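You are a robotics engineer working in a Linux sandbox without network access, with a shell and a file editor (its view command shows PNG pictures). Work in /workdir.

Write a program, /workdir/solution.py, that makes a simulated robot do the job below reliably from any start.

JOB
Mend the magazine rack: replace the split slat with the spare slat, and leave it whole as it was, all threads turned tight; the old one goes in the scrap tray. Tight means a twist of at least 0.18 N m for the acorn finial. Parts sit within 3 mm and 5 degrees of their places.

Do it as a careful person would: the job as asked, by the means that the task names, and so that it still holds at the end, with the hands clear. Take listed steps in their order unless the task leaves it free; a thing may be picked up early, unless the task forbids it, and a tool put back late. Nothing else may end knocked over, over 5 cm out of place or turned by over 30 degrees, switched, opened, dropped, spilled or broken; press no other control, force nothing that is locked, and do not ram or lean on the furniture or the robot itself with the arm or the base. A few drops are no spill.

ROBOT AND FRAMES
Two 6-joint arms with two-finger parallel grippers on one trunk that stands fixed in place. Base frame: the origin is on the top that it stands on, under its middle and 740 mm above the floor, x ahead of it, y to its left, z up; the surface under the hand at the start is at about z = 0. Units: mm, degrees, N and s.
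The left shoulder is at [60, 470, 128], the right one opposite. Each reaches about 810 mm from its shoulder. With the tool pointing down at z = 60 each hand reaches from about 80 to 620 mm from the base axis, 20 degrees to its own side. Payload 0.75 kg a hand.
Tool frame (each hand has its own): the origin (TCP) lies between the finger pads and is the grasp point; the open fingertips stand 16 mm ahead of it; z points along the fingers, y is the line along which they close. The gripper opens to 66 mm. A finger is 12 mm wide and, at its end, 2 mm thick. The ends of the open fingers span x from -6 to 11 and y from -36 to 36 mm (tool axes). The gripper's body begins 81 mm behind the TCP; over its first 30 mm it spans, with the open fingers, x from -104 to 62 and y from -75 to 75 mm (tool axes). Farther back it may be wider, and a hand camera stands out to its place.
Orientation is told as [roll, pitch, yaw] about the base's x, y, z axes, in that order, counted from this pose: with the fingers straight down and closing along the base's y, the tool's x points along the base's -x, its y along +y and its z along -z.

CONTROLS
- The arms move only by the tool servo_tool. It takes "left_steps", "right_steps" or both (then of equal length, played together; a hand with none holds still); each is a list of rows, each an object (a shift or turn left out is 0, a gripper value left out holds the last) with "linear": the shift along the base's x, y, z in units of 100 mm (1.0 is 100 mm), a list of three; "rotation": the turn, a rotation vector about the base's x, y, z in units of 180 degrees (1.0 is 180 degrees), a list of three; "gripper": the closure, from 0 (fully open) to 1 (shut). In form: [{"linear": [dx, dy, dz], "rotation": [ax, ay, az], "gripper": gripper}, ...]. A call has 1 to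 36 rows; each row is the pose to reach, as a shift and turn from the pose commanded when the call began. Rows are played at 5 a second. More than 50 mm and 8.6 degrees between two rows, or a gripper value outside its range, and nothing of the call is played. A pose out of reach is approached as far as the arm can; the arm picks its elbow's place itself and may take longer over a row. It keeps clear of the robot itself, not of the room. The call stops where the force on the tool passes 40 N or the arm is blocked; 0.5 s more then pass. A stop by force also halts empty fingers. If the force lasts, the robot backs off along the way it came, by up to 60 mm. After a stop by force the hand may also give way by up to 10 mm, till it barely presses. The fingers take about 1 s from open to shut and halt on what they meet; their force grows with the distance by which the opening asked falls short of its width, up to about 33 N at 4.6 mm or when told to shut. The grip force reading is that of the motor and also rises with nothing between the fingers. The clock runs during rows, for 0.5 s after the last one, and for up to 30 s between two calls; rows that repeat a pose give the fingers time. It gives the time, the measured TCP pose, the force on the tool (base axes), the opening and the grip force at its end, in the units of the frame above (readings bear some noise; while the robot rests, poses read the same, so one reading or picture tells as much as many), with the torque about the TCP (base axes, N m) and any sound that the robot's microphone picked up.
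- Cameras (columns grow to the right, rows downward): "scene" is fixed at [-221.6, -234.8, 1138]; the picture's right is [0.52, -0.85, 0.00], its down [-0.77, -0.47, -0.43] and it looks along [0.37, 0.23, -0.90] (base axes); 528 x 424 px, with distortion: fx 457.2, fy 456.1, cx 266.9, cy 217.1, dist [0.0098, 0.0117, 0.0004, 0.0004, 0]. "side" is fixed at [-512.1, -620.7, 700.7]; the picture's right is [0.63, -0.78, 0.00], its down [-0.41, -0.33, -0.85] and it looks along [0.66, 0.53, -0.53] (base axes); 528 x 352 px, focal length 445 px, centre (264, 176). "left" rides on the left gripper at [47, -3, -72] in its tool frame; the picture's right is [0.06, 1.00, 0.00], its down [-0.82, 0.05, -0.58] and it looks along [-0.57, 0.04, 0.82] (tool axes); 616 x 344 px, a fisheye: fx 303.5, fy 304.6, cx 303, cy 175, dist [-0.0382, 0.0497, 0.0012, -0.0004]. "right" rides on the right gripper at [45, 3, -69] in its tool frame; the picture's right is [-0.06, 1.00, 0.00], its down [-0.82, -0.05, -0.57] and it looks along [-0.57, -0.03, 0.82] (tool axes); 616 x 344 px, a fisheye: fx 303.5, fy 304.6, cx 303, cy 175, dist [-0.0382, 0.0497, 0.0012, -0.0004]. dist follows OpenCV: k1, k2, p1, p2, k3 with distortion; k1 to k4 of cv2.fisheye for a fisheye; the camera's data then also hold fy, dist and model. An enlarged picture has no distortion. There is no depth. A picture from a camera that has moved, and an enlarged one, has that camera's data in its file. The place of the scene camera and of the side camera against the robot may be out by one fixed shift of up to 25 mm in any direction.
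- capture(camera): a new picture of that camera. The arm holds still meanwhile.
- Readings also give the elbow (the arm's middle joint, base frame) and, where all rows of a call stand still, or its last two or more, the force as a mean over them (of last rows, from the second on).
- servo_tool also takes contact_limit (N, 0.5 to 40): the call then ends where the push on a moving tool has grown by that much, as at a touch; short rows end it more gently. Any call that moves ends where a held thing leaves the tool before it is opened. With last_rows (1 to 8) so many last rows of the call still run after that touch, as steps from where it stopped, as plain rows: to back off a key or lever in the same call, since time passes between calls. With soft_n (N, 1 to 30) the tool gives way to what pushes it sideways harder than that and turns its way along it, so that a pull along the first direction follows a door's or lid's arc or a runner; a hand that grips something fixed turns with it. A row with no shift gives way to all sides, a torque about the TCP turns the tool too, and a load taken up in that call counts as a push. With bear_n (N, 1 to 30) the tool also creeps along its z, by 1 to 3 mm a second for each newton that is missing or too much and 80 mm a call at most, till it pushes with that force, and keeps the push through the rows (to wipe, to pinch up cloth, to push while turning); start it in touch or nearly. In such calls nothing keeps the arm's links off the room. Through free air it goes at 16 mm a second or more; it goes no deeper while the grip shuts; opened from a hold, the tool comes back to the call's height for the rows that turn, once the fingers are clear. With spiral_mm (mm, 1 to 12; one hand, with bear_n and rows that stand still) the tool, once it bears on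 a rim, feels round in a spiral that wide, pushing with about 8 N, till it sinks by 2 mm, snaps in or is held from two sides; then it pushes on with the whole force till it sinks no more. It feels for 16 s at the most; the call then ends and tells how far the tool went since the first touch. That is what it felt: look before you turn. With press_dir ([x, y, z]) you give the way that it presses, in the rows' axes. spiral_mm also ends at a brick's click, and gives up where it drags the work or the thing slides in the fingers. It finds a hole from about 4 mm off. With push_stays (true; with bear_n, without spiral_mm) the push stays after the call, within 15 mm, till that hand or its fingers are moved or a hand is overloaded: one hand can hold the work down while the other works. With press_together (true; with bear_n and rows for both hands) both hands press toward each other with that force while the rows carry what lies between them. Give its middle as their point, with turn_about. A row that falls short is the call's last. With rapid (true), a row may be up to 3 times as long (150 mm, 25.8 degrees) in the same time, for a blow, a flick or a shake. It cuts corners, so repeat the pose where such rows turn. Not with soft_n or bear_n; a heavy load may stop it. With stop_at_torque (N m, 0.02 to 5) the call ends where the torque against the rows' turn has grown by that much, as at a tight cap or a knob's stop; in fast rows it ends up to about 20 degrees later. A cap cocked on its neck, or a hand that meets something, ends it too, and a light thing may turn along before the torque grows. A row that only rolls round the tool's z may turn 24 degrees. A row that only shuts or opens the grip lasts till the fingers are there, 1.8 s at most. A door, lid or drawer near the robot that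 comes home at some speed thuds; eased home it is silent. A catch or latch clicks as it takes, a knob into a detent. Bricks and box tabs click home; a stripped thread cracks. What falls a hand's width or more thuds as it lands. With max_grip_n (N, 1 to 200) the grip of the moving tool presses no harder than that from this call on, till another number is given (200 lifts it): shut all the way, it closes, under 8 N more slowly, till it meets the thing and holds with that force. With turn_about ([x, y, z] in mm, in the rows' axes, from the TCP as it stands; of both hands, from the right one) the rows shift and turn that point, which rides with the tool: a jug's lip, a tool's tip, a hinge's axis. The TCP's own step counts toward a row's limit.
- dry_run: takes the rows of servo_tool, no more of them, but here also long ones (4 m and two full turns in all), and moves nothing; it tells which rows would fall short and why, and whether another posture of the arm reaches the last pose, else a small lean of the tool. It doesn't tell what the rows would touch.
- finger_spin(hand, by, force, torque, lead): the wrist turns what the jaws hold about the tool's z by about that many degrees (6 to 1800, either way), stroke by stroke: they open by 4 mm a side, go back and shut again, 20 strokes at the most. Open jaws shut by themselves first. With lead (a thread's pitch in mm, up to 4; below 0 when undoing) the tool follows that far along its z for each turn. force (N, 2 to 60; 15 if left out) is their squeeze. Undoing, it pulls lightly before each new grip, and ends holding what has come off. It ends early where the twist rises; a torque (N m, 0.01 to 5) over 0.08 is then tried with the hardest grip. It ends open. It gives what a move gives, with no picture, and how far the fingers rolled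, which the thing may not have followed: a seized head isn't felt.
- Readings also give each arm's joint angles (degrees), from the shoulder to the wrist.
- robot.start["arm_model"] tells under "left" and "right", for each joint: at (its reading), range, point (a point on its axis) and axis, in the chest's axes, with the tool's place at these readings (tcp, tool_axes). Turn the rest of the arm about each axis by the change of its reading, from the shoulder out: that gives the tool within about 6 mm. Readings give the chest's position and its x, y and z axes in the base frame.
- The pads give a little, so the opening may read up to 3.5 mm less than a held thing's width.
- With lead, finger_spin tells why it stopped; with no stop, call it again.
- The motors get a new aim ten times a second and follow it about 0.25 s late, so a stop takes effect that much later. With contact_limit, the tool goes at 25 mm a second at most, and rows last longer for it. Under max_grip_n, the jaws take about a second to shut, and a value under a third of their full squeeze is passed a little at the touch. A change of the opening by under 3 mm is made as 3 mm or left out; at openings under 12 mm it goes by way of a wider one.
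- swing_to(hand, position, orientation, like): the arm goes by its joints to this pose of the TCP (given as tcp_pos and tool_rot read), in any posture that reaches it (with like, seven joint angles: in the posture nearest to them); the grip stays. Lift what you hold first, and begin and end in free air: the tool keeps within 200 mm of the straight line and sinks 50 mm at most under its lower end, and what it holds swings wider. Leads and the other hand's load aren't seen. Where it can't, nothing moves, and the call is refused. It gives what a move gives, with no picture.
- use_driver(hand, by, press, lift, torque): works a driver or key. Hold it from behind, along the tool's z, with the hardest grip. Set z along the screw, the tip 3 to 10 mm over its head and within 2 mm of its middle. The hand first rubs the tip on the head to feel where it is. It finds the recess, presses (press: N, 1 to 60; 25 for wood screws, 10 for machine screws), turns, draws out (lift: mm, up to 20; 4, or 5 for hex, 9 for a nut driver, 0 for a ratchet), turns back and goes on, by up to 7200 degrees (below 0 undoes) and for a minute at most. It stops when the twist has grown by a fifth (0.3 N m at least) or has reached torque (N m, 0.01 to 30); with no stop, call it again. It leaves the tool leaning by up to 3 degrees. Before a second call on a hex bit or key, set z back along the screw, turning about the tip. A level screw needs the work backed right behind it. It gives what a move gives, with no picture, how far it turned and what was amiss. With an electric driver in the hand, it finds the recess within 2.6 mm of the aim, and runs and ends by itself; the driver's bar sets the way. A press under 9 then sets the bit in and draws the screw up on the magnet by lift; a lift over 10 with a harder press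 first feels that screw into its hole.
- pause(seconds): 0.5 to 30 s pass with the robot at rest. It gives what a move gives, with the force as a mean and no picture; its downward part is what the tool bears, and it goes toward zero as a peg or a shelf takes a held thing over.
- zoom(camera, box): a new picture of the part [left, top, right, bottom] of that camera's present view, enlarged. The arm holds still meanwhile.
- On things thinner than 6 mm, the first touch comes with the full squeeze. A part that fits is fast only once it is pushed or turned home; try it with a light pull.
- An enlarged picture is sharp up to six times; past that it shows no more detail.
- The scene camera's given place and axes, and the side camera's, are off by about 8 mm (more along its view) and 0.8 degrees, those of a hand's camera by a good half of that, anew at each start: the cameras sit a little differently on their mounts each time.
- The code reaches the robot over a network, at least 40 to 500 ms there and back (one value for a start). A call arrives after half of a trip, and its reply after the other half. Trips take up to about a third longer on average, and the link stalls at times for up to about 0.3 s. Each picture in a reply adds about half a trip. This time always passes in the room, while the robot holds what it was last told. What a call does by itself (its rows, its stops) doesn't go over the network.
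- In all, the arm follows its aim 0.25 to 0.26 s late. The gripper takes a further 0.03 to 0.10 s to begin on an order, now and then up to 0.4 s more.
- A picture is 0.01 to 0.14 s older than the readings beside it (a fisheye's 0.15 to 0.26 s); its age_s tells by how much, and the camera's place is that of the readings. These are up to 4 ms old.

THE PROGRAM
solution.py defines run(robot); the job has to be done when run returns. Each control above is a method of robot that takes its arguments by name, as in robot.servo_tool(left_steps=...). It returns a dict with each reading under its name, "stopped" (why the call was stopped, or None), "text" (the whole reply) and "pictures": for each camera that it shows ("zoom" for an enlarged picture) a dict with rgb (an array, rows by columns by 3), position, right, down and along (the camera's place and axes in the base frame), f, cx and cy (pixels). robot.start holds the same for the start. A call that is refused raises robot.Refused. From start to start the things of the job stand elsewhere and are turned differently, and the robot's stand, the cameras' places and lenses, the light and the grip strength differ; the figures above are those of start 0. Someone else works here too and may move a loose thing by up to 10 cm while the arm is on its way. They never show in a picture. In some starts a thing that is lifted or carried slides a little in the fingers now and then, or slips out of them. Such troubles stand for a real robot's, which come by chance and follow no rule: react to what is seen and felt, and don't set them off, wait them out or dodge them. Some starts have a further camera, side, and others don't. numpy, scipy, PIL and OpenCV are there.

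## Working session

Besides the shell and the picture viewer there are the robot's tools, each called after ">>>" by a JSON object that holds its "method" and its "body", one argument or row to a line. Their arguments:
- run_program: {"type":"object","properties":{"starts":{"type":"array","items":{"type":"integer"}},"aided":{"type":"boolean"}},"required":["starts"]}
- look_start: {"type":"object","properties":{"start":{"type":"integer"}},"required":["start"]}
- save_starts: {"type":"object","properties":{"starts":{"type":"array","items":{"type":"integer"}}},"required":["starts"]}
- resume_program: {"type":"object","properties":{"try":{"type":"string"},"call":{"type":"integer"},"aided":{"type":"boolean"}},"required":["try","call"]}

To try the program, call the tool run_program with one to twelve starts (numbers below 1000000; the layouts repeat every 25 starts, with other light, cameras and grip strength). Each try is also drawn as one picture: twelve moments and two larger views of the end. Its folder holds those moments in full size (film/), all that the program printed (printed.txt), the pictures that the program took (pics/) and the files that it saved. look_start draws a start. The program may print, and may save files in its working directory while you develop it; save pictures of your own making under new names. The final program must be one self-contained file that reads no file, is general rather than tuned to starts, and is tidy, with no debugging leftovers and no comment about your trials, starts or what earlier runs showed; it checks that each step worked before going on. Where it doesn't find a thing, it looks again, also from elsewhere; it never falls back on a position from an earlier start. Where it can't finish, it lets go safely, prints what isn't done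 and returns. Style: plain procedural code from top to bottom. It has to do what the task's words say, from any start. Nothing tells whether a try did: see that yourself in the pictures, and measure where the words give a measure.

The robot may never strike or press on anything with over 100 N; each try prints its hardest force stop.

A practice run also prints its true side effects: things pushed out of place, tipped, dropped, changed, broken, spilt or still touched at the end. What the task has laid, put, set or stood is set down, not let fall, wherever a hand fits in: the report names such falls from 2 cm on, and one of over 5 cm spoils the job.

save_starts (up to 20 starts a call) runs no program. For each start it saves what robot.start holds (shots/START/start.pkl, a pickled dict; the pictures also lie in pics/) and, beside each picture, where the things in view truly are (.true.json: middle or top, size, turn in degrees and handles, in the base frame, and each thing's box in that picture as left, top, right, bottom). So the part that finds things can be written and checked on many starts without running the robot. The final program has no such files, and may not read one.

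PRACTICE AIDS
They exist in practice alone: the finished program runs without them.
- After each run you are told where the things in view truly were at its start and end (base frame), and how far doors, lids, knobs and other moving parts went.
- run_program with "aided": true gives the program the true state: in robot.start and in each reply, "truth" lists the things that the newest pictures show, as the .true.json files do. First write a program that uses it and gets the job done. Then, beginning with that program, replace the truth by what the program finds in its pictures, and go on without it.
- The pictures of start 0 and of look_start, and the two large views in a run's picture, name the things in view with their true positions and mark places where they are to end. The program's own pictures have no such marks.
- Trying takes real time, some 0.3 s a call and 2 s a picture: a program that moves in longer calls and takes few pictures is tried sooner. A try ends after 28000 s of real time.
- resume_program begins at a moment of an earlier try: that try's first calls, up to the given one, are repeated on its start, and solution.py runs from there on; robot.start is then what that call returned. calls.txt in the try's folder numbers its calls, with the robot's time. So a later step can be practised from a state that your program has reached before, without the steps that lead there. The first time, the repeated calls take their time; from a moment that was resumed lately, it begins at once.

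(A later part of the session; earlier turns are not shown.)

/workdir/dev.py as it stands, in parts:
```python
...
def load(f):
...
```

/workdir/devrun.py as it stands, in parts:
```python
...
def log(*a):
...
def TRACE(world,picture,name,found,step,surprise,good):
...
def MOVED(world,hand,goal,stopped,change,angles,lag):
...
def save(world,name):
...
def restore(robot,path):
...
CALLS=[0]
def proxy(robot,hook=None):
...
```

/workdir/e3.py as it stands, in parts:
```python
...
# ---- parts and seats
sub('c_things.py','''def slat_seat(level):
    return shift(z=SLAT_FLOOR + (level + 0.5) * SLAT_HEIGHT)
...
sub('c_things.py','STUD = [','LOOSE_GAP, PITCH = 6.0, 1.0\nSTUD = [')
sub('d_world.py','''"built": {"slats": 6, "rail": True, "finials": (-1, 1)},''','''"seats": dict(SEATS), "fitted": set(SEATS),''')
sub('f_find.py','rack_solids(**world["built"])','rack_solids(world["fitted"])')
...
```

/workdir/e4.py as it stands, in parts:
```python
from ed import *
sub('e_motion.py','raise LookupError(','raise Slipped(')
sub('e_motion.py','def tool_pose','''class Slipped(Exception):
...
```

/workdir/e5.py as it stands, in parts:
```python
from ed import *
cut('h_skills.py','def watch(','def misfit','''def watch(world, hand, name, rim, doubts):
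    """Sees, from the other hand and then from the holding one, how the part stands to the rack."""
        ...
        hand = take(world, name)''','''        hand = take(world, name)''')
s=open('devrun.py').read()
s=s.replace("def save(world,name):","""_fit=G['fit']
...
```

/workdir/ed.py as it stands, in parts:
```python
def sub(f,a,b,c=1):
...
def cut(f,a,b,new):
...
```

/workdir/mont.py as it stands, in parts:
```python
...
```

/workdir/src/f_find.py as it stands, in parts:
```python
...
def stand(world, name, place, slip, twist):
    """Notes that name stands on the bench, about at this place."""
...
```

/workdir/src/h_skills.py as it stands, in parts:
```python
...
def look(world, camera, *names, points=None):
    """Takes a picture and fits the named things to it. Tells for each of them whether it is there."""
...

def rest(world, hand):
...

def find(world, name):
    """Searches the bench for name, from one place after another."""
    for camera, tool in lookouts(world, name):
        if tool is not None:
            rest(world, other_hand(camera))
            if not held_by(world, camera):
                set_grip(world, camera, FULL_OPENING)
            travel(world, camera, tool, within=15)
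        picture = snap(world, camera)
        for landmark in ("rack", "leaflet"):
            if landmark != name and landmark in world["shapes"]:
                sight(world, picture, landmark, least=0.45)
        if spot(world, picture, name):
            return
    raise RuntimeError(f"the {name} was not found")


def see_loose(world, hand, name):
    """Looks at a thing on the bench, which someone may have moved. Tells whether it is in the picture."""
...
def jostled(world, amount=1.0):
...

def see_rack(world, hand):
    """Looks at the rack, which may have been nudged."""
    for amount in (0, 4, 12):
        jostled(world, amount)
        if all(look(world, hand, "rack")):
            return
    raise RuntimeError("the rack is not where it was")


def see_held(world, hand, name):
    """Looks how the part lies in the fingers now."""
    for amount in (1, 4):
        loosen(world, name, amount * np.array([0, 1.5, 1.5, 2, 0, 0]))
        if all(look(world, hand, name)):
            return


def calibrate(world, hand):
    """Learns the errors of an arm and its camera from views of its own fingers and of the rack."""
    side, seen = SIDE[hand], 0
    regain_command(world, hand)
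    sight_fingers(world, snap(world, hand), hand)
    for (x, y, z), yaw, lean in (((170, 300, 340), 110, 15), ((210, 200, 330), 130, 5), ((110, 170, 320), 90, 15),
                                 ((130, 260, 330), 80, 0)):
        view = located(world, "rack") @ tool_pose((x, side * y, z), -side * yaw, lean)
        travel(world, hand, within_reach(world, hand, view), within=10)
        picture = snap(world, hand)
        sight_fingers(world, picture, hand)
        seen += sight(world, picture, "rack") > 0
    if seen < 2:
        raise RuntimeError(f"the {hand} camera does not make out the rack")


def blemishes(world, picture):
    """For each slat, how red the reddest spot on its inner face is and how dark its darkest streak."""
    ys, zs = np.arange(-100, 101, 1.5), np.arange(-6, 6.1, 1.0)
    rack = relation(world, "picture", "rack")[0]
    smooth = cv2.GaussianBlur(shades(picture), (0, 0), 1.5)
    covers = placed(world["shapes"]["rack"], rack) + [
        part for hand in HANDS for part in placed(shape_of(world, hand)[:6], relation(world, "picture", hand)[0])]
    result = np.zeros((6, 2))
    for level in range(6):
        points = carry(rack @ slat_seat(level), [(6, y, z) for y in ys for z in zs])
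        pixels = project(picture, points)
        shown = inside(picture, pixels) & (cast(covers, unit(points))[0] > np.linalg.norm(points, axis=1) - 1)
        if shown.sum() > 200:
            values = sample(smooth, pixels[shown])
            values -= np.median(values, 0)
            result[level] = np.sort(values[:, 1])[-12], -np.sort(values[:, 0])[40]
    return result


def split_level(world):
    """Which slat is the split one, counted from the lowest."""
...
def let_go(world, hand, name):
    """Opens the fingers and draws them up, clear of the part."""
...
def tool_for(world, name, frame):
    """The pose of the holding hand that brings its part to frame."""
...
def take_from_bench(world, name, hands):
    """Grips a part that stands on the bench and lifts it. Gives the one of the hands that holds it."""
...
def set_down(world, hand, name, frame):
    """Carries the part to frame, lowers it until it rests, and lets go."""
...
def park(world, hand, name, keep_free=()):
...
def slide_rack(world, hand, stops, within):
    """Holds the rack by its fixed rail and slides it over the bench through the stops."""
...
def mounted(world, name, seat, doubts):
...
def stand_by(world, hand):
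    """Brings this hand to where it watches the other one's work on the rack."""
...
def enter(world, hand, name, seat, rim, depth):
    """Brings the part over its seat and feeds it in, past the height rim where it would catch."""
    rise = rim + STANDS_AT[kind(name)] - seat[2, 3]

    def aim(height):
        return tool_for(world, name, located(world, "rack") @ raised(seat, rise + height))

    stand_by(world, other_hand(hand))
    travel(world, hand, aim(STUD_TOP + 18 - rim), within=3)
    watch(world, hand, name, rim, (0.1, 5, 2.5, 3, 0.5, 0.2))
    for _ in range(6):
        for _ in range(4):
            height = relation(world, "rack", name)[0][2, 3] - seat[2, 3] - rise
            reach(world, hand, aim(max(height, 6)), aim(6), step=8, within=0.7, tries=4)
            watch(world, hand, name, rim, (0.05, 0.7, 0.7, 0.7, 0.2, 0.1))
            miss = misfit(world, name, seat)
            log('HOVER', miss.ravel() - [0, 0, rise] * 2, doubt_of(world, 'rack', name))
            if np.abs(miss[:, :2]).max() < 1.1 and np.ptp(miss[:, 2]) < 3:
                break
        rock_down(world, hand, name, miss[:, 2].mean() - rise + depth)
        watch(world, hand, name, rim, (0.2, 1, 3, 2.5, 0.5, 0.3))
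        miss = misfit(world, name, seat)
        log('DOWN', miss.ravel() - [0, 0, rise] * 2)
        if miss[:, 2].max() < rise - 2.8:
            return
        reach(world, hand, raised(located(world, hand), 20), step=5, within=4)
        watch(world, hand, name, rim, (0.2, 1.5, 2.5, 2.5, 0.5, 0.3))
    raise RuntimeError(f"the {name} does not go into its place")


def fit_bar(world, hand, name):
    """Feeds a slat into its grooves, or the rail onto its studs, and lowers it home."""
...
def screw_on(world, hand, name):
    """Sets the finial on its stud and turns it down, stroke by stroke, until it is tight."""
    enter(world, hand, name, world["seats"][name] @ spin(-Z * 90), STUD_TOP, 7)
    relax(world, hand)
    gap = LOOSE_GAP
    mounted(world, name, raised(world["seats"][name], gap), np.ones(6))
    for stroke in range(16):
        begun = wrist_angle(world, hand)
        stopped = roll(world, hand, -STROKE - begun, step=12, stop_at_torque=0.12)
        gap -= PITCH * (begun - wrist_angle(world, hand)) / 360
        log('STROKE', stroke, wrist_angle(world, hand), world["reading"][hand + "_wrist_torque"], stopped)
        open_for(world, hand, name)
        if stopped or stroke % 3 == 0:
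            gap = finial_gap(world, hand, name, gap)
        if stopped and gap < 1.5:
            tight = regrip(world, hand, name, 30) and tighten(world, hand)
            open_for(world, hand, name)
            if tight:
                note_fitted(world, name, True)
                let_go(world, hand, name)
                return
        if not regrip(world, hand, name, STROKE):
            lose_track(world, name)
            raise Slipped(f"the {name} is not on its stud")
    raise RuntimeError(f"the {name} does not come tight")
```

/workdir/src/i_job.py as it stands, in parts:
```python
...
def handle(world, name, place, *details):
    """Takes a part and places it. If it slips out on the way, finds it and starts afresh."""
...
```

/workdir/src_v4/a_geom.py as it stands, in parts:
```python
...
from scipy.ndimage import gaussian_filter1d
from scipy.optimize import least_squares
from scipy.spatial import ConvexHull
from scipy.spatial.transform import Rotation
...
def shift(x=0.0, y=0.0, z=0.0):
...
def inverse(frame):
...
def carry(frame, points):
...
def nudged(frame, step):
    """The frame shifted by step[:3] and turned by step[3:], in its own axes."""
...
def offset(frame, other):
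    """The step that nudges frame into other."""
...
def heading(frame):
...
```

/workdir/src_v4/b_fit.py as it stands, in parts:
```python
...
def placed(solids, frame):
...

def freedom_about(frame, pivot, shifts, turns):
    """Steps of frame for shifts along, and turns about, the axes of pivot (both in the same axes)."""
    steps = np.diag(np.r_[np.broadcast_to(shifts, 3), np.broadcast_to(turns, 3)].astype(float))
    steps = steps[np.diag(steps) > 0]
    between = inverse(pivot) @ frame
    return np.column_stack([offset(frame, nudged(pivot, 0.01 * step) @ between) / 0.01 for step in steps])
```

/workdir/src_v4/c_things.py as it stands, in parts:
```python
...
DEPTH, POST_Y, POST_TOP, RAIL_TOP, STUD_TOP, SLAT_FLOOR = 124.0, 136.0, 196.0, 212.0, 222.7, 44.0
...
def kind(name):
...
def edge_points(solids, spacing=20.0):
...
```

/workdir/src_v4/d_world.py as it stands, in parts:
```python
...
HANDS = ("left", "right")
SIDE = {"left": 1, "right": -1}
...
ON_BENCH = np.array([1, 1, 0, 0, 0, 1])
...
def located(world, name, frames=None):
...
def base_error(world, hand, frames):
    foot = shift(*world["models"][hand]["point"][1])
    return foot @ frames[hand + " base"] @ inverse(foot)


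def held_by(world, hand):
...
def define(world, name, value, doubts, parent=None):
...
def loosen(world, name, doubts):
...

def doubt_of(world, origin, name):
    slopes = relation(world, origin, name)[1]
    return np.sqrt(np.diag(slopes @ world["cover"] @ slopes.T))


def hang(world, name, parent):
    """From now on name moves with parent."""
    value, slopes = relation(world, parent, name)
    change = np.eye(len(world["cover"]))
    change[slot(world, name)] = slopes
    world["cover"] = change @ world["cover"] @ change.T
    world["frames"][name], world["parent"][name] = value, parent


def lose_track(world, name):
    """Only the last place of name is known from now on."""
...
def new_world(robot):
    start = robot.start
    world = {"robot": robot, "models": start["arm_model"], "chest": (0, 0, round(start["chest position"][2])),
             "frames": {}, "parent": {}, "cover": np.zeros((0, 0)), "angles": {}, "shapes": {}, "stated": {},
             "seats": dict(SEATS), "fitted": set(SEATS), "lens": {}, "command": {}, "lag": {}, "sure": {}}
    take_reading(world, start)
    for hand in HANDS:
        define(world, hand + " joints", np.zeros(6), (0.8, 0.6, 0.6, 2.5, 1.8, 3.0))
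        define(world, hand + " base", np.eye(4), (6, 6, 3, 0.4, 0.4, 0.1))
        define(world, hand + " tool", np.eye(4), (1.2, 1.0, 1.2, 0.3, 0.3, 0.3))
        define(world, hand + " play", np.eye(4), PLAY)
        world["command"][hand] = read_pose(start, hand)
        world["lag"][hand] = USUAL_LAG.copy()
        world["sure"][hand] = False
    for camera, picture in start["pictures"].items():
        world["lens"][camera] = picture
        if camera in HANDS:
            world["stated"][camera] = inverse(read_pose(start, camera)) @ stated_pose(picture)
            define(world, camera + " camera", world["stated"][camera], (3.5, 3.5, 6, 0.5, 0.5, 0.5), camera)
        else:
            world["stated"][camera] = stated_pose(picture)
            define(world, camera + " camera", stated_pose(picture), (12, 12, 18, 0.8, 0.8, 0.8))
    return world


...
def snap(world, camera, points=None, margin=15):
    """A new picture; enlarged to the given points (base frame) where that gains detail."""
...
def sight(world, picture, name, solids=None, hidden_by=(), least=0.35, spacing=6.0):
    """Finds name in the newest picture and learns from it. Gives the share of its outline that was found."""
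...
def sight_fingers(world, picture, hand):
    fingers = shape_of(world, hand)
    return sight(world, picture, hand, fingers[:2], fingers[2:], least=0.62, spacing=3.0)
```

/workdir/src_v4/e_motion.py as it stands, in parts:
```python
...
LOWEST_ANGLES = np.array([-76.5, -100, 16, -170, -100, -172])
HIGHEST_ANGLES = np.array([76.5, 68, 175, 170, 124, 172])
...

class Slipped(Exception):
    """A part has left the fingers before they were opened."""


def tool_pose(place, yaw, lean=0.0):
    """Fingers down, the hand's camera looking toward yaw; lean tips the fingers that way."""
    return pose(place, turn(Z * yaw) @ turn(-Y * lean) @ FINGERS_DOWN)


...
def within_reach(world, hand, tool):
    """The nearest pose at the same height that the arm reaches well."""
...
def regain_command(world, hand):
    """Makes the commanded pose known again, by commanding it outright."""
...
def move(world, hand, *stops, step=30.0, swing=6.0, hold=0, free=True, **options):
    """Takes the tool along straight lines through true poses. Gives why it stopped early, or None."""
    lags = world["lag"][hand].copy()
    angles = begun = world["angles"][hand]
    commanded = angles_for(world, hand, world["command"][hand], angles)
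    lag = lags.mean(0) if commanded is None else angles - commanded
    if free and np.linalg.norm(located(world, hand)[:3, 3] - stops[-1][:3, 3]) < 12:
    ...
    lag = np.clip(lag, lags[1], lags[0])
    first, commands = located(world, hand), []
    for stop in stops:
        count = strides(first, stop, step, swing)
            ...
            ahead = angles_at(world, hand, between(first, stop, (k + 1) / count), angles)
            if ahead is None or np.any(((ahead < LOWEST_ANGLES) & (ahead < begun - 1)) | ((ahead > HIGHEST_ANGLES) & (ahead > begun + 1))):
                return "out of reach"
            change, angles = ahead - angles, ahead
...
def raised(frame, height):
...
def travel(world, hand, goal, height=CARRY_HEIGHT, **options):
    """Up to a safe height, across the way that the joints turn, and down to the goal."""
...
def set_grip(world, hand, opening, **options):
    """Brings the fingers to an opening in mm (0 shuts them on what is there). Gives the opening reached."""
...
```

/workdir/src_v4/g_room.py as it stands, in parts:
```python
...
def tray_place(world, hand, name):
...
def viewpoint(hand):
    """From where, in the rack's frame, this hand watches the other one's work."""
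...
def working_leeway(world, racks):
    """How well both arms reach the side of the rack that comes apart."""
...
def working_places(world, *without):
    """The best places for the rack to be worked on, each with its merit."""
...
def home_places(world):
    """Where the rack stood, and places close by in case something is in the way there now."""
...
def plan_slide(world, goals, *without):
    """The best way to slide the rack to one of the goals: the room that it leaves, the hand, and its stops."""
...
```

```bash
cd /workdir && cp -r src src_v5 && rm -f DUMP && python3 - <<'E'
from ed import *
sub('a_geom.py','from scipy.optimize import least_squares\n','')
cut('b_fit.py','\n\ndef freedom_about',None,'')
sub('d_world.py','least=0.62, spacing=3.0','least=0.76, spacing=3.0')
cut('h_skills.py','def calibrate','def blemishes','''def calibrate(world, hand):
    """Learns the errors of an arm and its camera from views of its own fingers, against the pale bench, and of the rack."""
    side, seen = SIDE[hand], 0
    regain_command(world, hand)
    for x, y, yaw in ((300, 340, -10), (300, 340, -35), (340, 230, 0), (280, 400, -20)):
        travel(world, hand, tool_pose((x, side * y, 330), side * yaw), within=15)
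        seen += sight_fingers(world, snap(world, hand), hand) > 0
        if seen == 2:
            break
    if not seen:
        raise RuntimeError(f"the {hand} camera does not make out the fingers")
    seen = 0
    for (x, y, z), yaw, lean in (((170, 300, 340), 110, 15), ((210, 200, 330), 130, 5), ((110, 170, 320), 90, 15),
                                 ((130, 260, 330), 80, 0)):
        view = located(world, "rack") @ tool_pose((x, side * y, z), -side * yaw, lean)
        travel(world, hand, within_reach(world, hand, view), within=10)
        seen += sight(world, snap(world, hand), "rack") > 0
    if seen < 2:
        raise RuntimeError(f"the {hand} camera does not make out the rack")


''')
E
cat > solution.py <<'E'
import sys; sys.path.insert(0,'/workdir')
import devrun, numpy as np
G=devrun.G
def run(robot):
    w=G['new_world'](devrun.proxy(robot))
    for hand in G['HANDS']:
        side=G['SIDE'][hand]
        G['regain_command'](w,hand)
        for x, y, yaw in ((300, 340, -10), (300, 340, -35), (340, 230, 0), (280, 400, -20)):
            G['travel'](w, hand, G['tool_pose']((x, side * y, 330), side * yaw), within=15)
            t=dict(w,frames=dict(w['frames']),parent=dict(w['parent']),cover=w['cover'].copy())
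            G['sight_fingers'](t,G['snap'](t,hand),hand)
        G['rest'](w,hand)
E
```

```text
(no output)
```

>>> {"method": "run_program", "body": {
  "starts": [2,5,9,14],
  "aided": true
}}

```text
start 2: the program ran to its end; ended at 24 s after 18 calls; force stops 0; side effects: none; picture: runs/027_start2/film.png
truly, at the start (base frame, mm): ash slat middle [78.0, -50.0, 56.0], turned -90.0 degrees; ash slat middle [78.0, -50.0, 81.0], turned -90.0 degrees; spare slat middle [140.0, -295.0, 12.0], turned 5.0 degrees; ash slat middle [78.0, -50.0, 131.0], turned -90.0 degrees; ash slat middle [78.0, -50.0, 156.0], turned -90.0 degrees; ash slat middle [78.0, -50.0, 181.0], turned -90.0 degrees; top rail middle [78.0, -50.0, 204.0], turned -90.0 degrees; acorn finial middle [78.0, 86.0, 231.0], turned -90.0 degrees; acorn finial middle [78.0, -186.0, 231.0], turned -90.0 degrees; split slat middle [78.0, -50.0, 106.0], turned -90.0 degrees; scrap top [130.0, 260.0, 4.0], turned -90.0 degrees; leaflet middle [469.0, -336.0, 133.0], turned -91.0 degrees; magazine rack middle [141.0, -50.0, 125.0], turned -90.0 degrees; carpenter pencil middle [539.0, 457.0, 4.0], turned -84.0 degrees; scrap tray middle [130.0, 260.0, 18.0], turned -90.0 degrees
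truly, at the end (base frame, mm): ash slat middle [78.0, -50.0, 56.0], turned -90.0 degrees; ash slat middle [78.0, -50.0, 81.0], turned -90.0 degrees; spare slat middle [140.0, -295.0, 12.0], turned 5.0 degrees; ash slat middle [78.0, -50.0, 131.0], turned -90.0 degrees; ash slat middle [78.0, -50.0, 156.0], turned -90.0 degrees; ash slat middle [78.0, -50.0, 181.0], turned -90.0 degrees; top rail middle [78.0, -50.0, 204.0], turned -90.0 degrees; acorn finial middle [78.0, 86.0, 231.0], turned -90.0 degrees; acorn finial middle [78.0, -186.0, 231.0], turned -90.0 degrees; split slat middle [78.0, -50.0, 106.0], turned -90.0 degrees; scrap top [130.0, 260.0, 4.0], turned -90.0 degrees; leaflet middle [469.0, -336.0, 133.0], turned -91.0 degrees; scrap tray middle [130.0, 260.0, 18.0], turned -90.0 degrees; carpenter pencil middle [539.0, 457.0, 4.0], turned -84.0 degrees; magazine rack middle [141.0, -50.0, 125.0], turned -90.0 degrees

start 5: the program ran to its end; ended at 26 s after 18 calls; force stops 0; side effects: none; picture: runs/027_start5/film.png
truly, at the start (base frame, mm): ash slat middle [128.0, -100.0, 56.0], turned -90.0 degrees; ash slat middle [128.0, -100.0, 81.0], turned -90.0 degrees; spare slat middle [261.0, -442.0, 12.0], turned 71.0 degrees; ash slat middle [128.0, -100.0, 131.0], turned -90.0 degrees; ash slat middle [128.0, -100.0, 156.0], turned -90.0 degrees; ash slat middle [128.0, -100.0, 181.0], turned -90.0 degrees; top rail middle [128.0, -100.0, 204.0], turned -90.0 degrees; acorn finial middle [128.0, 36.0, 231.0], turned -90.0 degrees; acorn finial middle [128.0, -236.0, 231.0], turned -90.0 degrees; split slat middle [128.0, -100.0, 106.0], turned -90.0 degrees; scrap top [180.0, 210.0, 4.0], turned -90.0 degrees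; leaflet middle [484.0, -344.0, 133.0], turned -82.0 degrees; magazine rack middle [191.0, -100.0, 125.0], turned -90.0 degrees
truly, at the end (base frame, mm): ash slat middle [128.0, -100.0, 56.0], turned -90.0 degrees; ash slat middle [128.0, -100.0, 81.0], turned -90.0 degrees; spare slat middle [261.0, -442.0, 12.0], turned 71.0 degrees; ash slat middle [128.0, -100.0, 131.0], turned -90.0 degrees; ash slat middle [128.0, -100.0, 156.0], turned -90.0 degrees; ash slat middle [128.0, -100.0, 181.0], turned -90.0 degrees; top rail middle [128.0, -100.0, 204.0], turned -90.0 degrees; acorn finial middle [128.0, 36.0, 231.0], turned -90.0 degrees; acorn finial middle [128.0, -236.0, 231.0], turned -90.0 degrees; split slat middle [128.0, -100.0, 106.0], turned -90.0 degrees; scrap top [180.0, 210.0, 4.0], turned -90.0 degrees; leaflet middle [484.0, -344.0, 133.0], turned -82.0 degrees; magazine rack middle [191.0, -100.0, 125.0], turned -90.0 degrees; scrap tray middle [180.0, 210.0, 18.0], turned -90.0 degrees

start 9: the program ran to its end; ended at 27 s after 18 calls; force stops 0; side effects: none; picture: runs/027_start9/film.png
truly, at the start (base frame, mm): ash slat middle [128.0, -100.0, 56.0], turned -90.0 degrees; ash slat middle [128.0, -100.0, 81.0], turned -90.0 degrees; spare slat middle [323.0, -295.0, 12.0], turned -86.0 degrees; ash slat middle [128.0, -100.0, 131.0], turned -90.0 degrees; ash slat middle [128.0, -100.0, 156.0], turned -90.0 degrees; ash slat middle [128.0, -100.0, 181.0], turned -90.0 degrees; top rail middle [128.0, -100.0, 204.0], turned -90.0 degrees; acorn finial middle [128.0, 36.0, 231.0], turned -90.0 degrees; acorn finial middle [128.0, -236.0, 231.0], turned -90.0 degrees; split slat middle [128.0, -100.0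, 106.0], turned -90.0 degrees; scrap top [180.0, 210.0, 4.0], turned -90.0 degrees; magazine rack middle [191.0, -100.0, 125.0], turned -90.0 degrees; leaflet middle [492.0, -476.0, 133.0], turned -100.0 degrees; scrap tray middle [180.0, 210.0, 18.0], turned -90.0 degrees; carpenter pencil middle [589.0, 407.0, 4.0], turned -84.0 degrees
truly, at the end (base frame, mm): ash slat middle [128.0, -100.0, 56.0], turned -90.0 degrees; ash slat middle [128.0, -100.0, 81.0], turned -90.0 degrees; spare slat middle [323.0, -295.0, 12.0], turned -86.0 degrees; ash slat middle [128.0, -100.0, 131.0], turned -90.0 degrees; ash slat middle [128.0, -100.0, 156.0], turned -90.0 degrees; ash slat middle [128.0, -100.0, 181.0], turned -90.0 degrees; top rail middle [128.0, -100.0, 204.0], turned -90.0 degrees; acorn finial middle [128.0, 36.0, 231.0], turned -90.0 degrees; acorn finial middle [128.0, -236.0, 231.0], turned -90.0 degrees; split slat middle [128.0, -100.0, 106.0], turned -90.0 degrees; scrap top [180.0, 210.0, 4.0], turned -90.0 degrees; leaflet middle [492.0, -476.0, 133.0], turned -100.0 degrees; magazine rack middle [191.0, -100.0, 125.0], turned -90.0 degrees; scrap tray middle [180.0, 210.0, 18.0], turned -90.0 degrees

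start 14: the program ran to its end; ended at 24 s after 18 calls; force stops 0; side effects: none; picture: runs/027_start14/film.png
truly, at the start (base frame, mm): ash slat middle [78.0, -50.0, 56.0], turned -90.0 degrees; ash slat middle [78.0, -50.0, 81.0], turned -90.0 degrees; spare slat middle [110.0, -304.0, 12.0], turned 13.0 degrees; ash slat middle [78.0, -50.0, 131.0], turned -90.0 degrees; ash slat middle [78.0, -50.0, 156.0], turned -90.0 degrees; ash slat middle [78.0, -50.0, 181.0], turned -90.0 degrees; top rail middle [78.0, -50.0, 204.0], turned -90.0 degrees; acorn finial middle [78.0, 86.0, 231.0], turned -90.0 degrees; acorn finial middle [78.0, -186.0, 231.0], turned -90.0 degrees; split slat middle [78.0, -50.0, 106.0], turned -90.0 degrees; scrap top [130.0, 260.0, 4.0], turned -90.0 degrees; leaflet middle [450.0, -406.0, 133.0], turned -100.0 degrees; magazine rack middle [141.0, -50.0, 125.0], turned -90.0 degrees; carpenter pencil middle [539.0, 457.0, 4.0], turned -84.0 degrees; scrap tray middle [130.0, 260.0, 18.0], turned -90.0 degrees
truly, at the end (base frame, mm): ash slat middle [78.0, -50.0, 56.0], turned -90.0 degrees; ash slat middle [78.0, -50.0, 81.0], turned -90.0 degrees; spare slat middle [110.0, -304.0, 12.0], turned 13.0 degrees; ash slat middle [78.0, -50.0, 131.0], turned -90.0 degrees; ash slat middle [78.0, -50.0, 156.0], turned -90.0 degrees; ash slat middle [78.0, -50.0, 181.0], turned -90.0 degrees; top rail middle [78.0, -50.0, 204.0], turned -90.0 degrees; acorn finial middle [78.0, 86.0, 231.0], turned -90.0 degrees; acorn finial middle [78.0, -186.0, 231.0], turned -90.0 degrees; split slat middle [78.0, -50.0, 106.0], turned -90.0 degrees; scrap top [130.0, 260.0, 4.0], turned -90.0 degrees; leaflet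 middle [450.0, -406.0, 133.0], turned -100.0 degrees; scrap tray middle [130.0, 260.0, 18.0], turned -90.0 degrees; carpenter pencil middle [539.0, 457.0, 4.0], turned -84.0 degrees; magazine rack middle [141.0, -50.0, 125.0], turned -90.0 degrees
```

```bash
cd /workdir && grep -h "see " runs/027_start*/log.txt | cut -c1-110; python3 mont.py v/m.png 4 0.5 runs/027_start2/fit00?.jpg runs/027_start9/fit00?.jpg
```

```text
  see 001 left camera f303 left share 0.91 n 171 step [-2.94  2.74  0.92  0.34  0.11 -0.06] sur 1.3 sd [0.1  0
  see 002 left camera f303 left share 0.88 n 165 step [-2.94  2.73  0.94  0.35  0.14 -0.09] sur 1.4 sd [0.09 0
  see 003 left camera f303 left share 0.89 n 168 step [-2.95  2.73  0.94  0.33  0.11 -0.08] sur 1.3 sd [0.1  0
  see 004 left camera f303 left share 0.90 n 170 step [-2.95  2.73  0.94  0.34  0.09 -0.08] sur 1.3 sd [0.1  0
  see 005 right camera f303 right share 0.89 n 177 step [-8.38  2.42 10.1   0.33  0.1  -0.13] sur 2.5 sd [0.11
  see 006 right camera f303 right share 0.89 n 177 step [-8.37  2.43 10.08  0.26  0.06 -0.16] sur 2.4 sd [0.11
  see 007 right camera f303 right share 0.87 n 174 step [-8.39  2.42 10.11  0.31  0.08 -0.15] sur 2.5 sd [0.11
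  see 008 right camera f303 right share 0.88 n 175 step [-8.4   2.44 10.14  0.31  0.07 -0.13] sur 2.5 sd [0.11
  see 001 left camera f303 left share 0.88 n 172 step [-10.66  -0.51   8.96   0.31  -0.02   0.39] sur 2.6 sd [
  see 002 left camera f303 left share 0.86 n 168 step [-10.66  -0.5    8.95   0.34   0.05   0.4 ] sur 2.7 sd [
  see 003 left camera f303 left share 0.85 n 166 step [-10.65  -0.5    8.99   0.29   0.01   0.4 ] sur 2.6 sd [
  see 004 left camera f303 left share 0.90 n 176 step [-10.65  -0.5    8.92   0.32  -0.02   0.41] sur 2.7 sd [
  see 005 right camera f303 right share 0.83 n 165 step [ 2.43 -4.03 -0.35 -0.03 -0.   -0.78] sur 2.1 sd [0.08
  see 006 right camera f303 right share 0.90 n 181 step [ 2.4  -4.03 -0.3  -0.03 -0.03 -0.79] sur 2.2 sd [0.08
  see 007 right camera f303 right share 0.82 n 164 step [ 2.4  -4.06 -0.27 -0.   -0.03 -0.8 ] sur 2.2 sd [0.09
  see 008 right camera f303 right share 0.86 n 173 step [ 2.42 -4.02 -0.33 -0.01 -0.05 -0.78] sur 2.1 sd [0.08
  see 001 left camera f303 left share 0.90 n 169 step [-5.9   2.31  2.77  0.19 -0.08  0.42] sur 1.8 sd [0.1  0
  see 002 left camera f303 left share 0.83 n 156 step [-5.88  2.34  2.72  0.21 -0.01  0.45] sur 1.8 sd [0.1  0
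  see 003 left camera f303 left share 0.89 n 167 step [-5.9   2.32  2.79  0.16 -0.07  0.43] sur 1.8 sd [0.1  0
  see 004 left camera f303 left share 0.90 n 170 step [-5.88  2.31  2.75  0.19 -0.04  0.39] sur 1.7 sd [0.1  0
  see 005 right camera f303 right share 0.85 n 170 step [ 9.   -2.85 -2.   -0.01  0.2  -0.21] sur 2.3 sd [0.07
  see 006 right camera f303 right share 0.85 n 172 step [ 9.   -2.87 -2.    0.02  0.14 -0.21] sur 2.3 sd [0.07
  see 007 right camera f303 right share 0.76 n 155 step [ 8.98 -2.84 -1.91  0.03  0.18 -0.17] sur 2.3 sd [0.08
  see 008 right camera f303 right share 0.82 n 165 step [ 9.   -2.85 -1.98 -0.04  0.19 -0.22] sur 2.3 sd [0.07
  see 001 left camera f303 left share 0.87 n 170 step [ 0.75 -2.51  1.04  0.43  0.13  0.26] sur 1.2 sd [0.09 0
  see 002 left camera f303 left share 0.91 n 176 step [ 0.75 -2.48  0.96  0.51  0.1   0.34] sur 1.3 sd [0.09 0
  see 003 left camera f303 left share 0.90 n 176 step [ 0.75 -2.5   1.08  0.47  0.1   0.3 ] sur 1.3 sd [0.09 0
  see 004 left camera f303 left share 0.86 n 167 step [ 0.74 -2.53  1.06  0.46  0.11  0.26] sur 1.2 sd [0.09 0
  see 005 right camera f303 right share 0.84 n 175 step [-0.04  1.27  6.98  0.12  0.4  -0.17] sur 1.7 sd [0.09
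  see 006 right camera f303 right share 0.80 n 166 step [-0.01  1.23  6.87  0.13  0.43 -0.23] sur 1.7 sd [0.09
  see 007 right camera f303 right share 0.85 n 177 step [-0.01  1.23  6.86  0.12  0.42 -0.22] sur 1.7 sd [0.09
  see 008 right camera f303 right share 0.87 n 181 step [-0.01  1.22  6.89  0.07  0.43 -0.27] sur 1.7 sd [0.09
```

View /workdir/v/m.png

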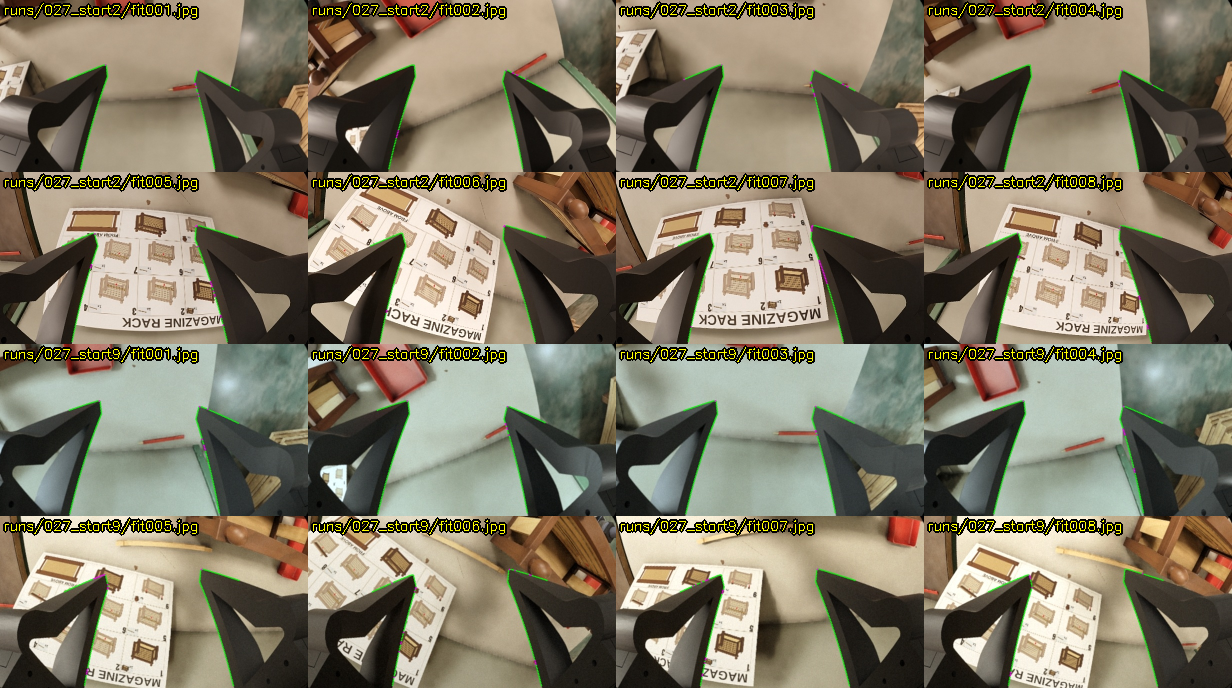

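```bash
cd /workdir && python3 - <<'E'
import pickle,numpy as np,devrun,glob
G=devrun.G
for i in (0,1,3,4,5,6,7):
    out=[]
    for f in sorted(glob.glob('runs/025_start%d/step*.pkl'%i))[1:-1]:
        w=pickle.load(open(f,'rb'))
        out.append(round(float(G['working_leeway'](w,G['located'](w,'rack')))))
    print(i,out)
E
grep -h "SLID" runs/025_start*/log.txt
```

```text
0 [22, 23, 23, 23, 23, 23, 23, 23, 23, 22, 19, 19, 19, 19, 20]
1 [23, 22, 24, 24, 23, 23, 23, 23, 24, 24, 25, 25, 27, 30, 20]
3 [22, 24, 24, 25, 23, 24, 24, 24, 23, 23, 23, 23, 22, 22, 17]
4 [17, 20, 21, 21, 21, 21, 21, 21, 20, 18, 16, 14, 12, 13, 14]
5 [17, 21, 19, 20, 19, 19, 19, 19, 17, 16, 16, 15, 14, 13, 13]
6 [22, 24, 22, 22, 23, 23, 23, 23, 23, 22, 20, 19, 18, 15, 15]
7 [22, 25, 24, 24, 25, 25, 25, 25, 24, 23, 22, 22, 19, 20, 18]
SLID [ 0.74  0.02 -0.    0.02 -0.01  0.07]
SLID [-0.25 -0.01 -0.14 -0.05  0.01 -0.32]
SLID [ 2.68  2.13  0.02  0.03  0.01 -0.84]
SLID [-0.69 -1.7  -0.07 -0.01  0.    0.28]
SLID [-0.18 -0.79  0.01  0.03  0.03 -0.19]
SLID [ 1.63 -3.44  0.01 -0.02  0.01  1.02]
SLID [ 0.05  0.55 -0.1  -0.04 -0.   -0.12]
SLID [ 3.3  -1.81  0.02 -0.    0.01  0.02]
SLID [-0.17 -0.42 -0.16 -0.01  0.06 -0.4 ]
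SLID [-2.93 -0.11 -0.01  0.02  0.02  0.15]
SLID [-2.08 -3.16 -0.13  0.01  0.04 -0.16]
SLID [ 2.05  0.14 -0.06 -0.02  0.01  0.25]
SLID [-1.85  1.15 -0.16 -0.04  0.04 -0.09]
SLID [ 0.85  0.67  0.01 -0.01  0.02 -0.05]
SLID [-0.7  -2.48 -0.17 -0.01  0.01  0.16]
```

```bash
cd /workdir && python3 - <<'E'
from ed import *
sub('d_world.py','least=0.76, spacing=3.0','least=0.74, spacing=3.0')
sub('d_world.py','(3.5, 3.5, 6, 0.5, 0.5, 0.5), camera)','(5, 4, 6, 0.5, 0.5, 0.5), camera)')
cut('e_motion.py','class Slipped','def tool_pose','')
sub('e_motion.py','raise Slipped(','raise RuntimeError(')
sub('h_skills.py','raise Slipped(','raise RuntimeError(')
cut('h_skills.py','def see_rack','def see_held','''def rack_seen(world, hand):
    """Looks at the rack, which may have been nudged. Tells whether it is there."""
    for amount in (0, 4, 12):
        jostled(world, amount)
        if all(look(world, hand, "rack")):
            return True
    return False


def see_rack(world, hand):
    if not rack_seen(world, hand):
        raise RuntimeError("the rack is not where it was")


''')
open('src/i_job.py','w').write('''

# ---------------------------------------------------------------- the steps of the job

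def take(world, name):
    """Takes a part from the rack or from the bench. Gives the hand that holds it."""
    hand = "right" if name == "right finial" else "left"
    if name in world["fitted"]:
        mounted(world, name, world["seats"][name], (0.3, 0.6, 0.3, 0.1, 0.3, 0.2))
    if world["parent"][name] == "rack":
        if (unscrew if kind(name) == "finial" else take_bar)(world, hand, name):
            return hand
        let_go(world, hand, name)
        lose_track(world, name)
    return take_from_bench(world, name, [hand] if kind(name) == "finial" else HANDS)


def survey(world):
    find(world, "rack")
    find(world, "leaflet")
    for hand in HANDS:
        calibrate(world, hand)
        rest(world, hand)
    find(world, "tray")
    find(world, "spare slat")
    split = list(SEATS)[-1 - split_level(world)]
    world["seats"].update({"split slat": SEATS[split], "spare slat": SEATS[split]})
    world["fitted"] = world["fitted"] - {split} | {"split slat"}
    world["above"] = list(SEATS)[:list(SEATS).index(split)]


def bring_rack_into_reach(world):
    if working_leeway(world, located(world, "rack")) > -3:
        return
    gap, hand, stops = plan_slide(world, working_places(world))
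    if gap < 15 and "spare slat" in world["shapes"] and world["parent"]["spare slat"] is None:
        wider, _, way = plan_slide(world, working_places(world, "spare slat"), "spare slat")
        if wider > gap + 6:
            park(world, take(world, "spare slat"), "spare slat", [placed([BULK["rack"]], stop)[0] for stop in way])
            gap, hand, stops = plan_slide(world, working_places(world))
    log('PLAN', gap, hand, [(stop[:2, 3], heading(stop)) for stop in stops])
    slide_rack(world, hand, stops, 4)


def take_off(world, name):
    bring_rack_into_reach(world)
    park(world, take(world, name), name)


def scrap(world, name):
    bring_rack_into_reach(world)
    hand = take(world, name)
    travel(world, hand, tool_for(world, name, raised(tray_place(world, hand, name), 200)), within=8)
    loosen(world, "tray", ON_BENCH * (3, 3, 0, 0, 0, 1))
    if not see_loose(world, hand, "tray"):
        find(world, "tray")
    set_down(world, hand, name, tray_place(world, hand, name))


def refit(world, name):
    bring_rack_into_reach(world)
    hand = take(world, name)
    if kind(name) == "finial":
        return screw_on(world, hand, name)
    if abs(inverse(world["frames"][name])[1, 3]) > 35:
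        park(world, hand, name)
        hand = take(world, name)
    return fit_bar(world, hand, name)


def put_rack_back(world):
    for _ in range(3):
        gap, hand, stops = plan_slide(world, home_places(world))
        log('PLAN', gap, hand, [(stop[:2, 3], heading(stop)) for stop in stops])
        if np.linalg.norm(offset(stops[1], located(world, "rack")) * (1, 1, 0, 0, 0, 2)) < 2.5:
            break
        slide_rack(world, hand, stops, 2)


def steps_of(world):
    """What is to be done, in order: the words for it, the function that does it, and the part."""
    return [("slide the rack into reach", bring_rack_into_reach),
            *[(f"take off the {name}", take_off, name) for name in world["above"]],
            ("lay the split slat in the scrap tray", scrap, "split slat"),
            *[(f"fit the {name}", refit, name) for name in ["spare slat"] + world["above"][::-1]],
            ("slide the rack back", put_rack_back)]


# ---------------------------------------------------------------- mishaps

def clear_hands(world):
    """Opens the fingers that carry nothing, and draws both hands back."""
    for hand in HANDS:
        if not held_by(world, hand):
            set_grip(world, hand, world["reading"][hand + "_opening"] + GRIP_SPARE)
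        rest(world, hand)


def empty_hands(world):
    for hand in HANDS:
        if held_by(world, hand):
            park(world, hand, held_by(world, hand))


def look_in_seat(world, name):
    """Sees whether a part that was lost over its place in the rack has come to rest there."""
    seat = world["seats"][name]
    if np.linalg.norm((located(world, "rack") @ seat - located(world, name))[:2, 3]) > 25:
        return
    for hand in HANDS:
        stand_by(world, hand)
        see_rack(world, hand)
    mounted(world, name, raised(seat, 3), (2, 2, 6, 2, 2, 1))
    points = carry(located(world, name), edge_points([BULK[kind(name)]]))
    seen = [look(world, hand, name, points=points)[0] for hand in HANDS]
    if not any(seen) or world["frames"][name][2, 3] < seat[2, 3] - 4:
        lose_track(world, name)


def recover(world):
    """Frees the hands and finds out how things stand."""
    clear_hands(world)
    if "home" not in world["frames"]:
        return empty_hands(world)
    viewer = min(HANDS, key=lambda hand: held_by(world, hand) is not None)
    travel(world, viewer, within_reach(world, viewer, raised(located(world, "rack") @ viewpoint(viewer), 60)), within=15)
    if not rack_seen(world, viewer):
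        find(world, "rack")
    empty_hands(world)
    for name in set(world["seats"]) & set(world["frames"]) - set(world["shapes"]) - world["fitted"]:
        look_in_seat(world, name)


def persist(world, words, step, *details):
    """Does a step; after a mishap it starts the step afresh. Tells whether it was done."""
    for attempt in range(6):
        try:
            if attempt:
                recover(world)
            step(world, *details)
            return True
        except (RuntimeError, world["robot"].Refused) as trouble:
            log(traceback.format_exc())
            print(f"Trying to {words}: {trouble}")
    return False


def run(robot):
    world = new_world(robot)
    steps = [("mend the rack",)]
    if persist(world, "look the job over", survey):
        steps = steps_of(world)
        while steps and persist(world, *steps[0]):
            steps.pop(0)
    for last_step in (empty_hands, clear_hands):
        persist(world, "leave the hands clear", last_step)
    print("Not done: " + "; ".join(step[0] for step in steps) if steps else "The rack is mended.")
''')
sub('d_world.py','''    foot = shift''','''    foot = shift''')
sub('e_motion.py','''            if ahead is None or np.any(((ahead < LOWEST_ANGLES) & (ahead < begun - 1)) | ((ahead > HIGHEST_ANGLES) & (ahead > begun + 1))):
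''','''            if ahead is None or np.any(ahead < lowest) or np.any(ahead > highest):
''')
sub('e_motion.py','''    first, commands = located(world, hand), []
''','''    lowest, highest = np.minimum(LOWEST_ANGLES, begun - 1), np.maximum(HIGHEST_ANGLES, begun + 1)
    first, commands = located(world, hand), []
''')
# dev harness
s=open('devrun.py').read()
i=s.index("STEPS=[")
s=s[:i]+'''G['traceback']=traceback
def drive(robot,resume=None,until=99,after=None,hook=None):
    """resume: path of a stepNN.pkl; hook(world,k) is called before step k"""
    P=proxy(robot); k=[0]; first=0
    if resume:
        w=restore(P,resume); first=w['_step']; CALLS[0]=w['_call']; G['new_world']=lambda r: w
    f=G['persist']
    def g(world,words,*a):
        k[0]+=1
        if k[0]<=first: return True
        if k[0]>until: raise StopIteration
        if hook: hook(world,k[0])
        log('=== STEP',k[0],words,'call',CALLS[0],'clock',world['reading']['clock'])
        r=f(world,words,*a)
        world['_step']=k[0];world['_call']=CALLS[0]
        save(world,'step%02d'%k[0]); log('   at call',CALLS[0])
        return r
    G['persist']=g
    try: G['run'](P)
    except StopIteration: print('until',k[0]-1,'call',CALLS[0])
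    except Exception as e:
        log(traceback.format_exc()); print('CRASH step',k[0],'call',CALLS[0],repr(e)[:300])
'''
open('devrun.py','w').write(s)
open('build.py','w').write('''"""Builds the self-contained program: python3 build.py [out]"""
import glob,re,sys
text=open('/workdir/src/_head.txt').read()+''.join(open(f).read() for f in sorted(glob.glob('/workdir/src/*.py')))
lines=[l for l in text.split('\\n') if not re.match(r'\\s*(log|TRACE|MOVED)\\(',l)]
text=re.sub(r'\\n{4,}','\\n\\n\\n','\\n'.join(lines)).rstrip()+'\\n'
text=re.sub(r'\\n+(# -{20})',r'\\n\\n\\n\\1',text)
open(sys.argv[1] if len(sys.argv)>1 else '/workdir/solution.py','w').write(text)
''')
open('src/_head.txt','w').write('''"""Mends the magazine rack.

The rack is slid to where both arms reach the side with the split slat. The finials, the top rail and the slats
above the split one are taken off and stood on the bench, the split slat is laid in the scrap tray, the spare one
and all the rest are fitted, the finials are turned tight, and the rack is slid back.

Things are placed by fitting their outlines to pictures. While one hand feeds a part in, the other one watches.
"""
''')
E
python3 build.py && python3 lint.py solution.py && cp solution.py final_v1.py; awk 'length>130' solution.py
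```

```text
unused local block ys
unused local block zs
unused local lathed angles
unused local fit stage
unused local fit own
unused local finger_solids opening
unused local edge_points spacing
unused local in_the_way name
unused local in_the_way back
unused local play first
unused local travel height
unused local against_bench world
unused local against_bench points
unused local likely_places world
unused local likely_places picture
unused local likely_places image
unused local likely_places score
unused local obstacles without
unused local choose_grip yaws
unused local parking_place grid
unused local working_leeway world
unused local working_leeway racks
unused local home_places world
unused local look picture
unused local blemishes zs
unused local watch y
unused local watch heights
unused local put_rack_back gap
unused local look_in_seat points
undefined set()
unused {'side', 'doubt_of', 'run'}
long lines [356, 380]
    [(11, 0), (11, 3.8), (9.2, 7.6)], [(9.2, 7.6), (11.2, 12.5)], [(11.2, 12.5), (14.1, 15.2), (14.1, 26.2), (10.7, 33.1), (3.6, 38)])]
SEATS = {"right finial": shift(0, -POST_Y, RAIL_TOP), "left finial": shift(0, POST_Y, RAIL_TOP), "top rail": shift(z=POST_TOP + 8),
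```

```bash
cd /workdir && python3 - <<'E'
from ed import *
sub('c_things.py','''    [(11, 0), (11, 3.8), (9.2, 7.6)], [(9.2, 7.6), (11.2, 12.5)], [(11.2''','''    [(11, 0), (11, 3.8), (9.2, 7.6)], [(9.2, 7.6), (11.2, 12.5)],
    [(11.2''')
sub('c_things.py',''' "top rail": shift(z=POST_TOP + 8),
         **{''','''
         "top rail": shift(z=POST_TOP + 8), **{''')
cut('d_world.py','def doubt_of','def hang','')
sub('h_skills.py',", doubt_of(world, 'rack', name))",")")
sub('h_skills.py','''    if "home" not in world["frames"]:
        define(world, "home", np.eye(4), np.zeros(6), "rack")
        hang(world, "home", None)
''','')
sub('i_job.py','''.index(split)]
''','''.index(split)]
    define(world, "home", np.eye(4), np.zeros(6), "rack")
    hang(world, "home", None)
''')
sub('i_job.py','''    find(world, "leaflet")
''','''    search(world, "leaflet")
''')
sub('h_skills.py','''def find(world, name):
    """Searches the bench for name, from one place after another."""''','''def search(world, name):
    """Searches the bench for name, from one place after another. Tells whether it was found."""''')
sub('h_skills.py','''            return
    raise RuntimeError(f"the {name} was not found")
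''','''            return True
    return False


def find(world, name):
    if not search(world, name):
        raise RuntimeError(f"the {name} was not found")
''')
E
python3 build.py && python3 lint.py solution.py | tail -3 && cp solution.py final_v1.py; cp dev_solution.py solution.py
```

```text
undefined set()
unused {'side', 'run'}
long lines []
```

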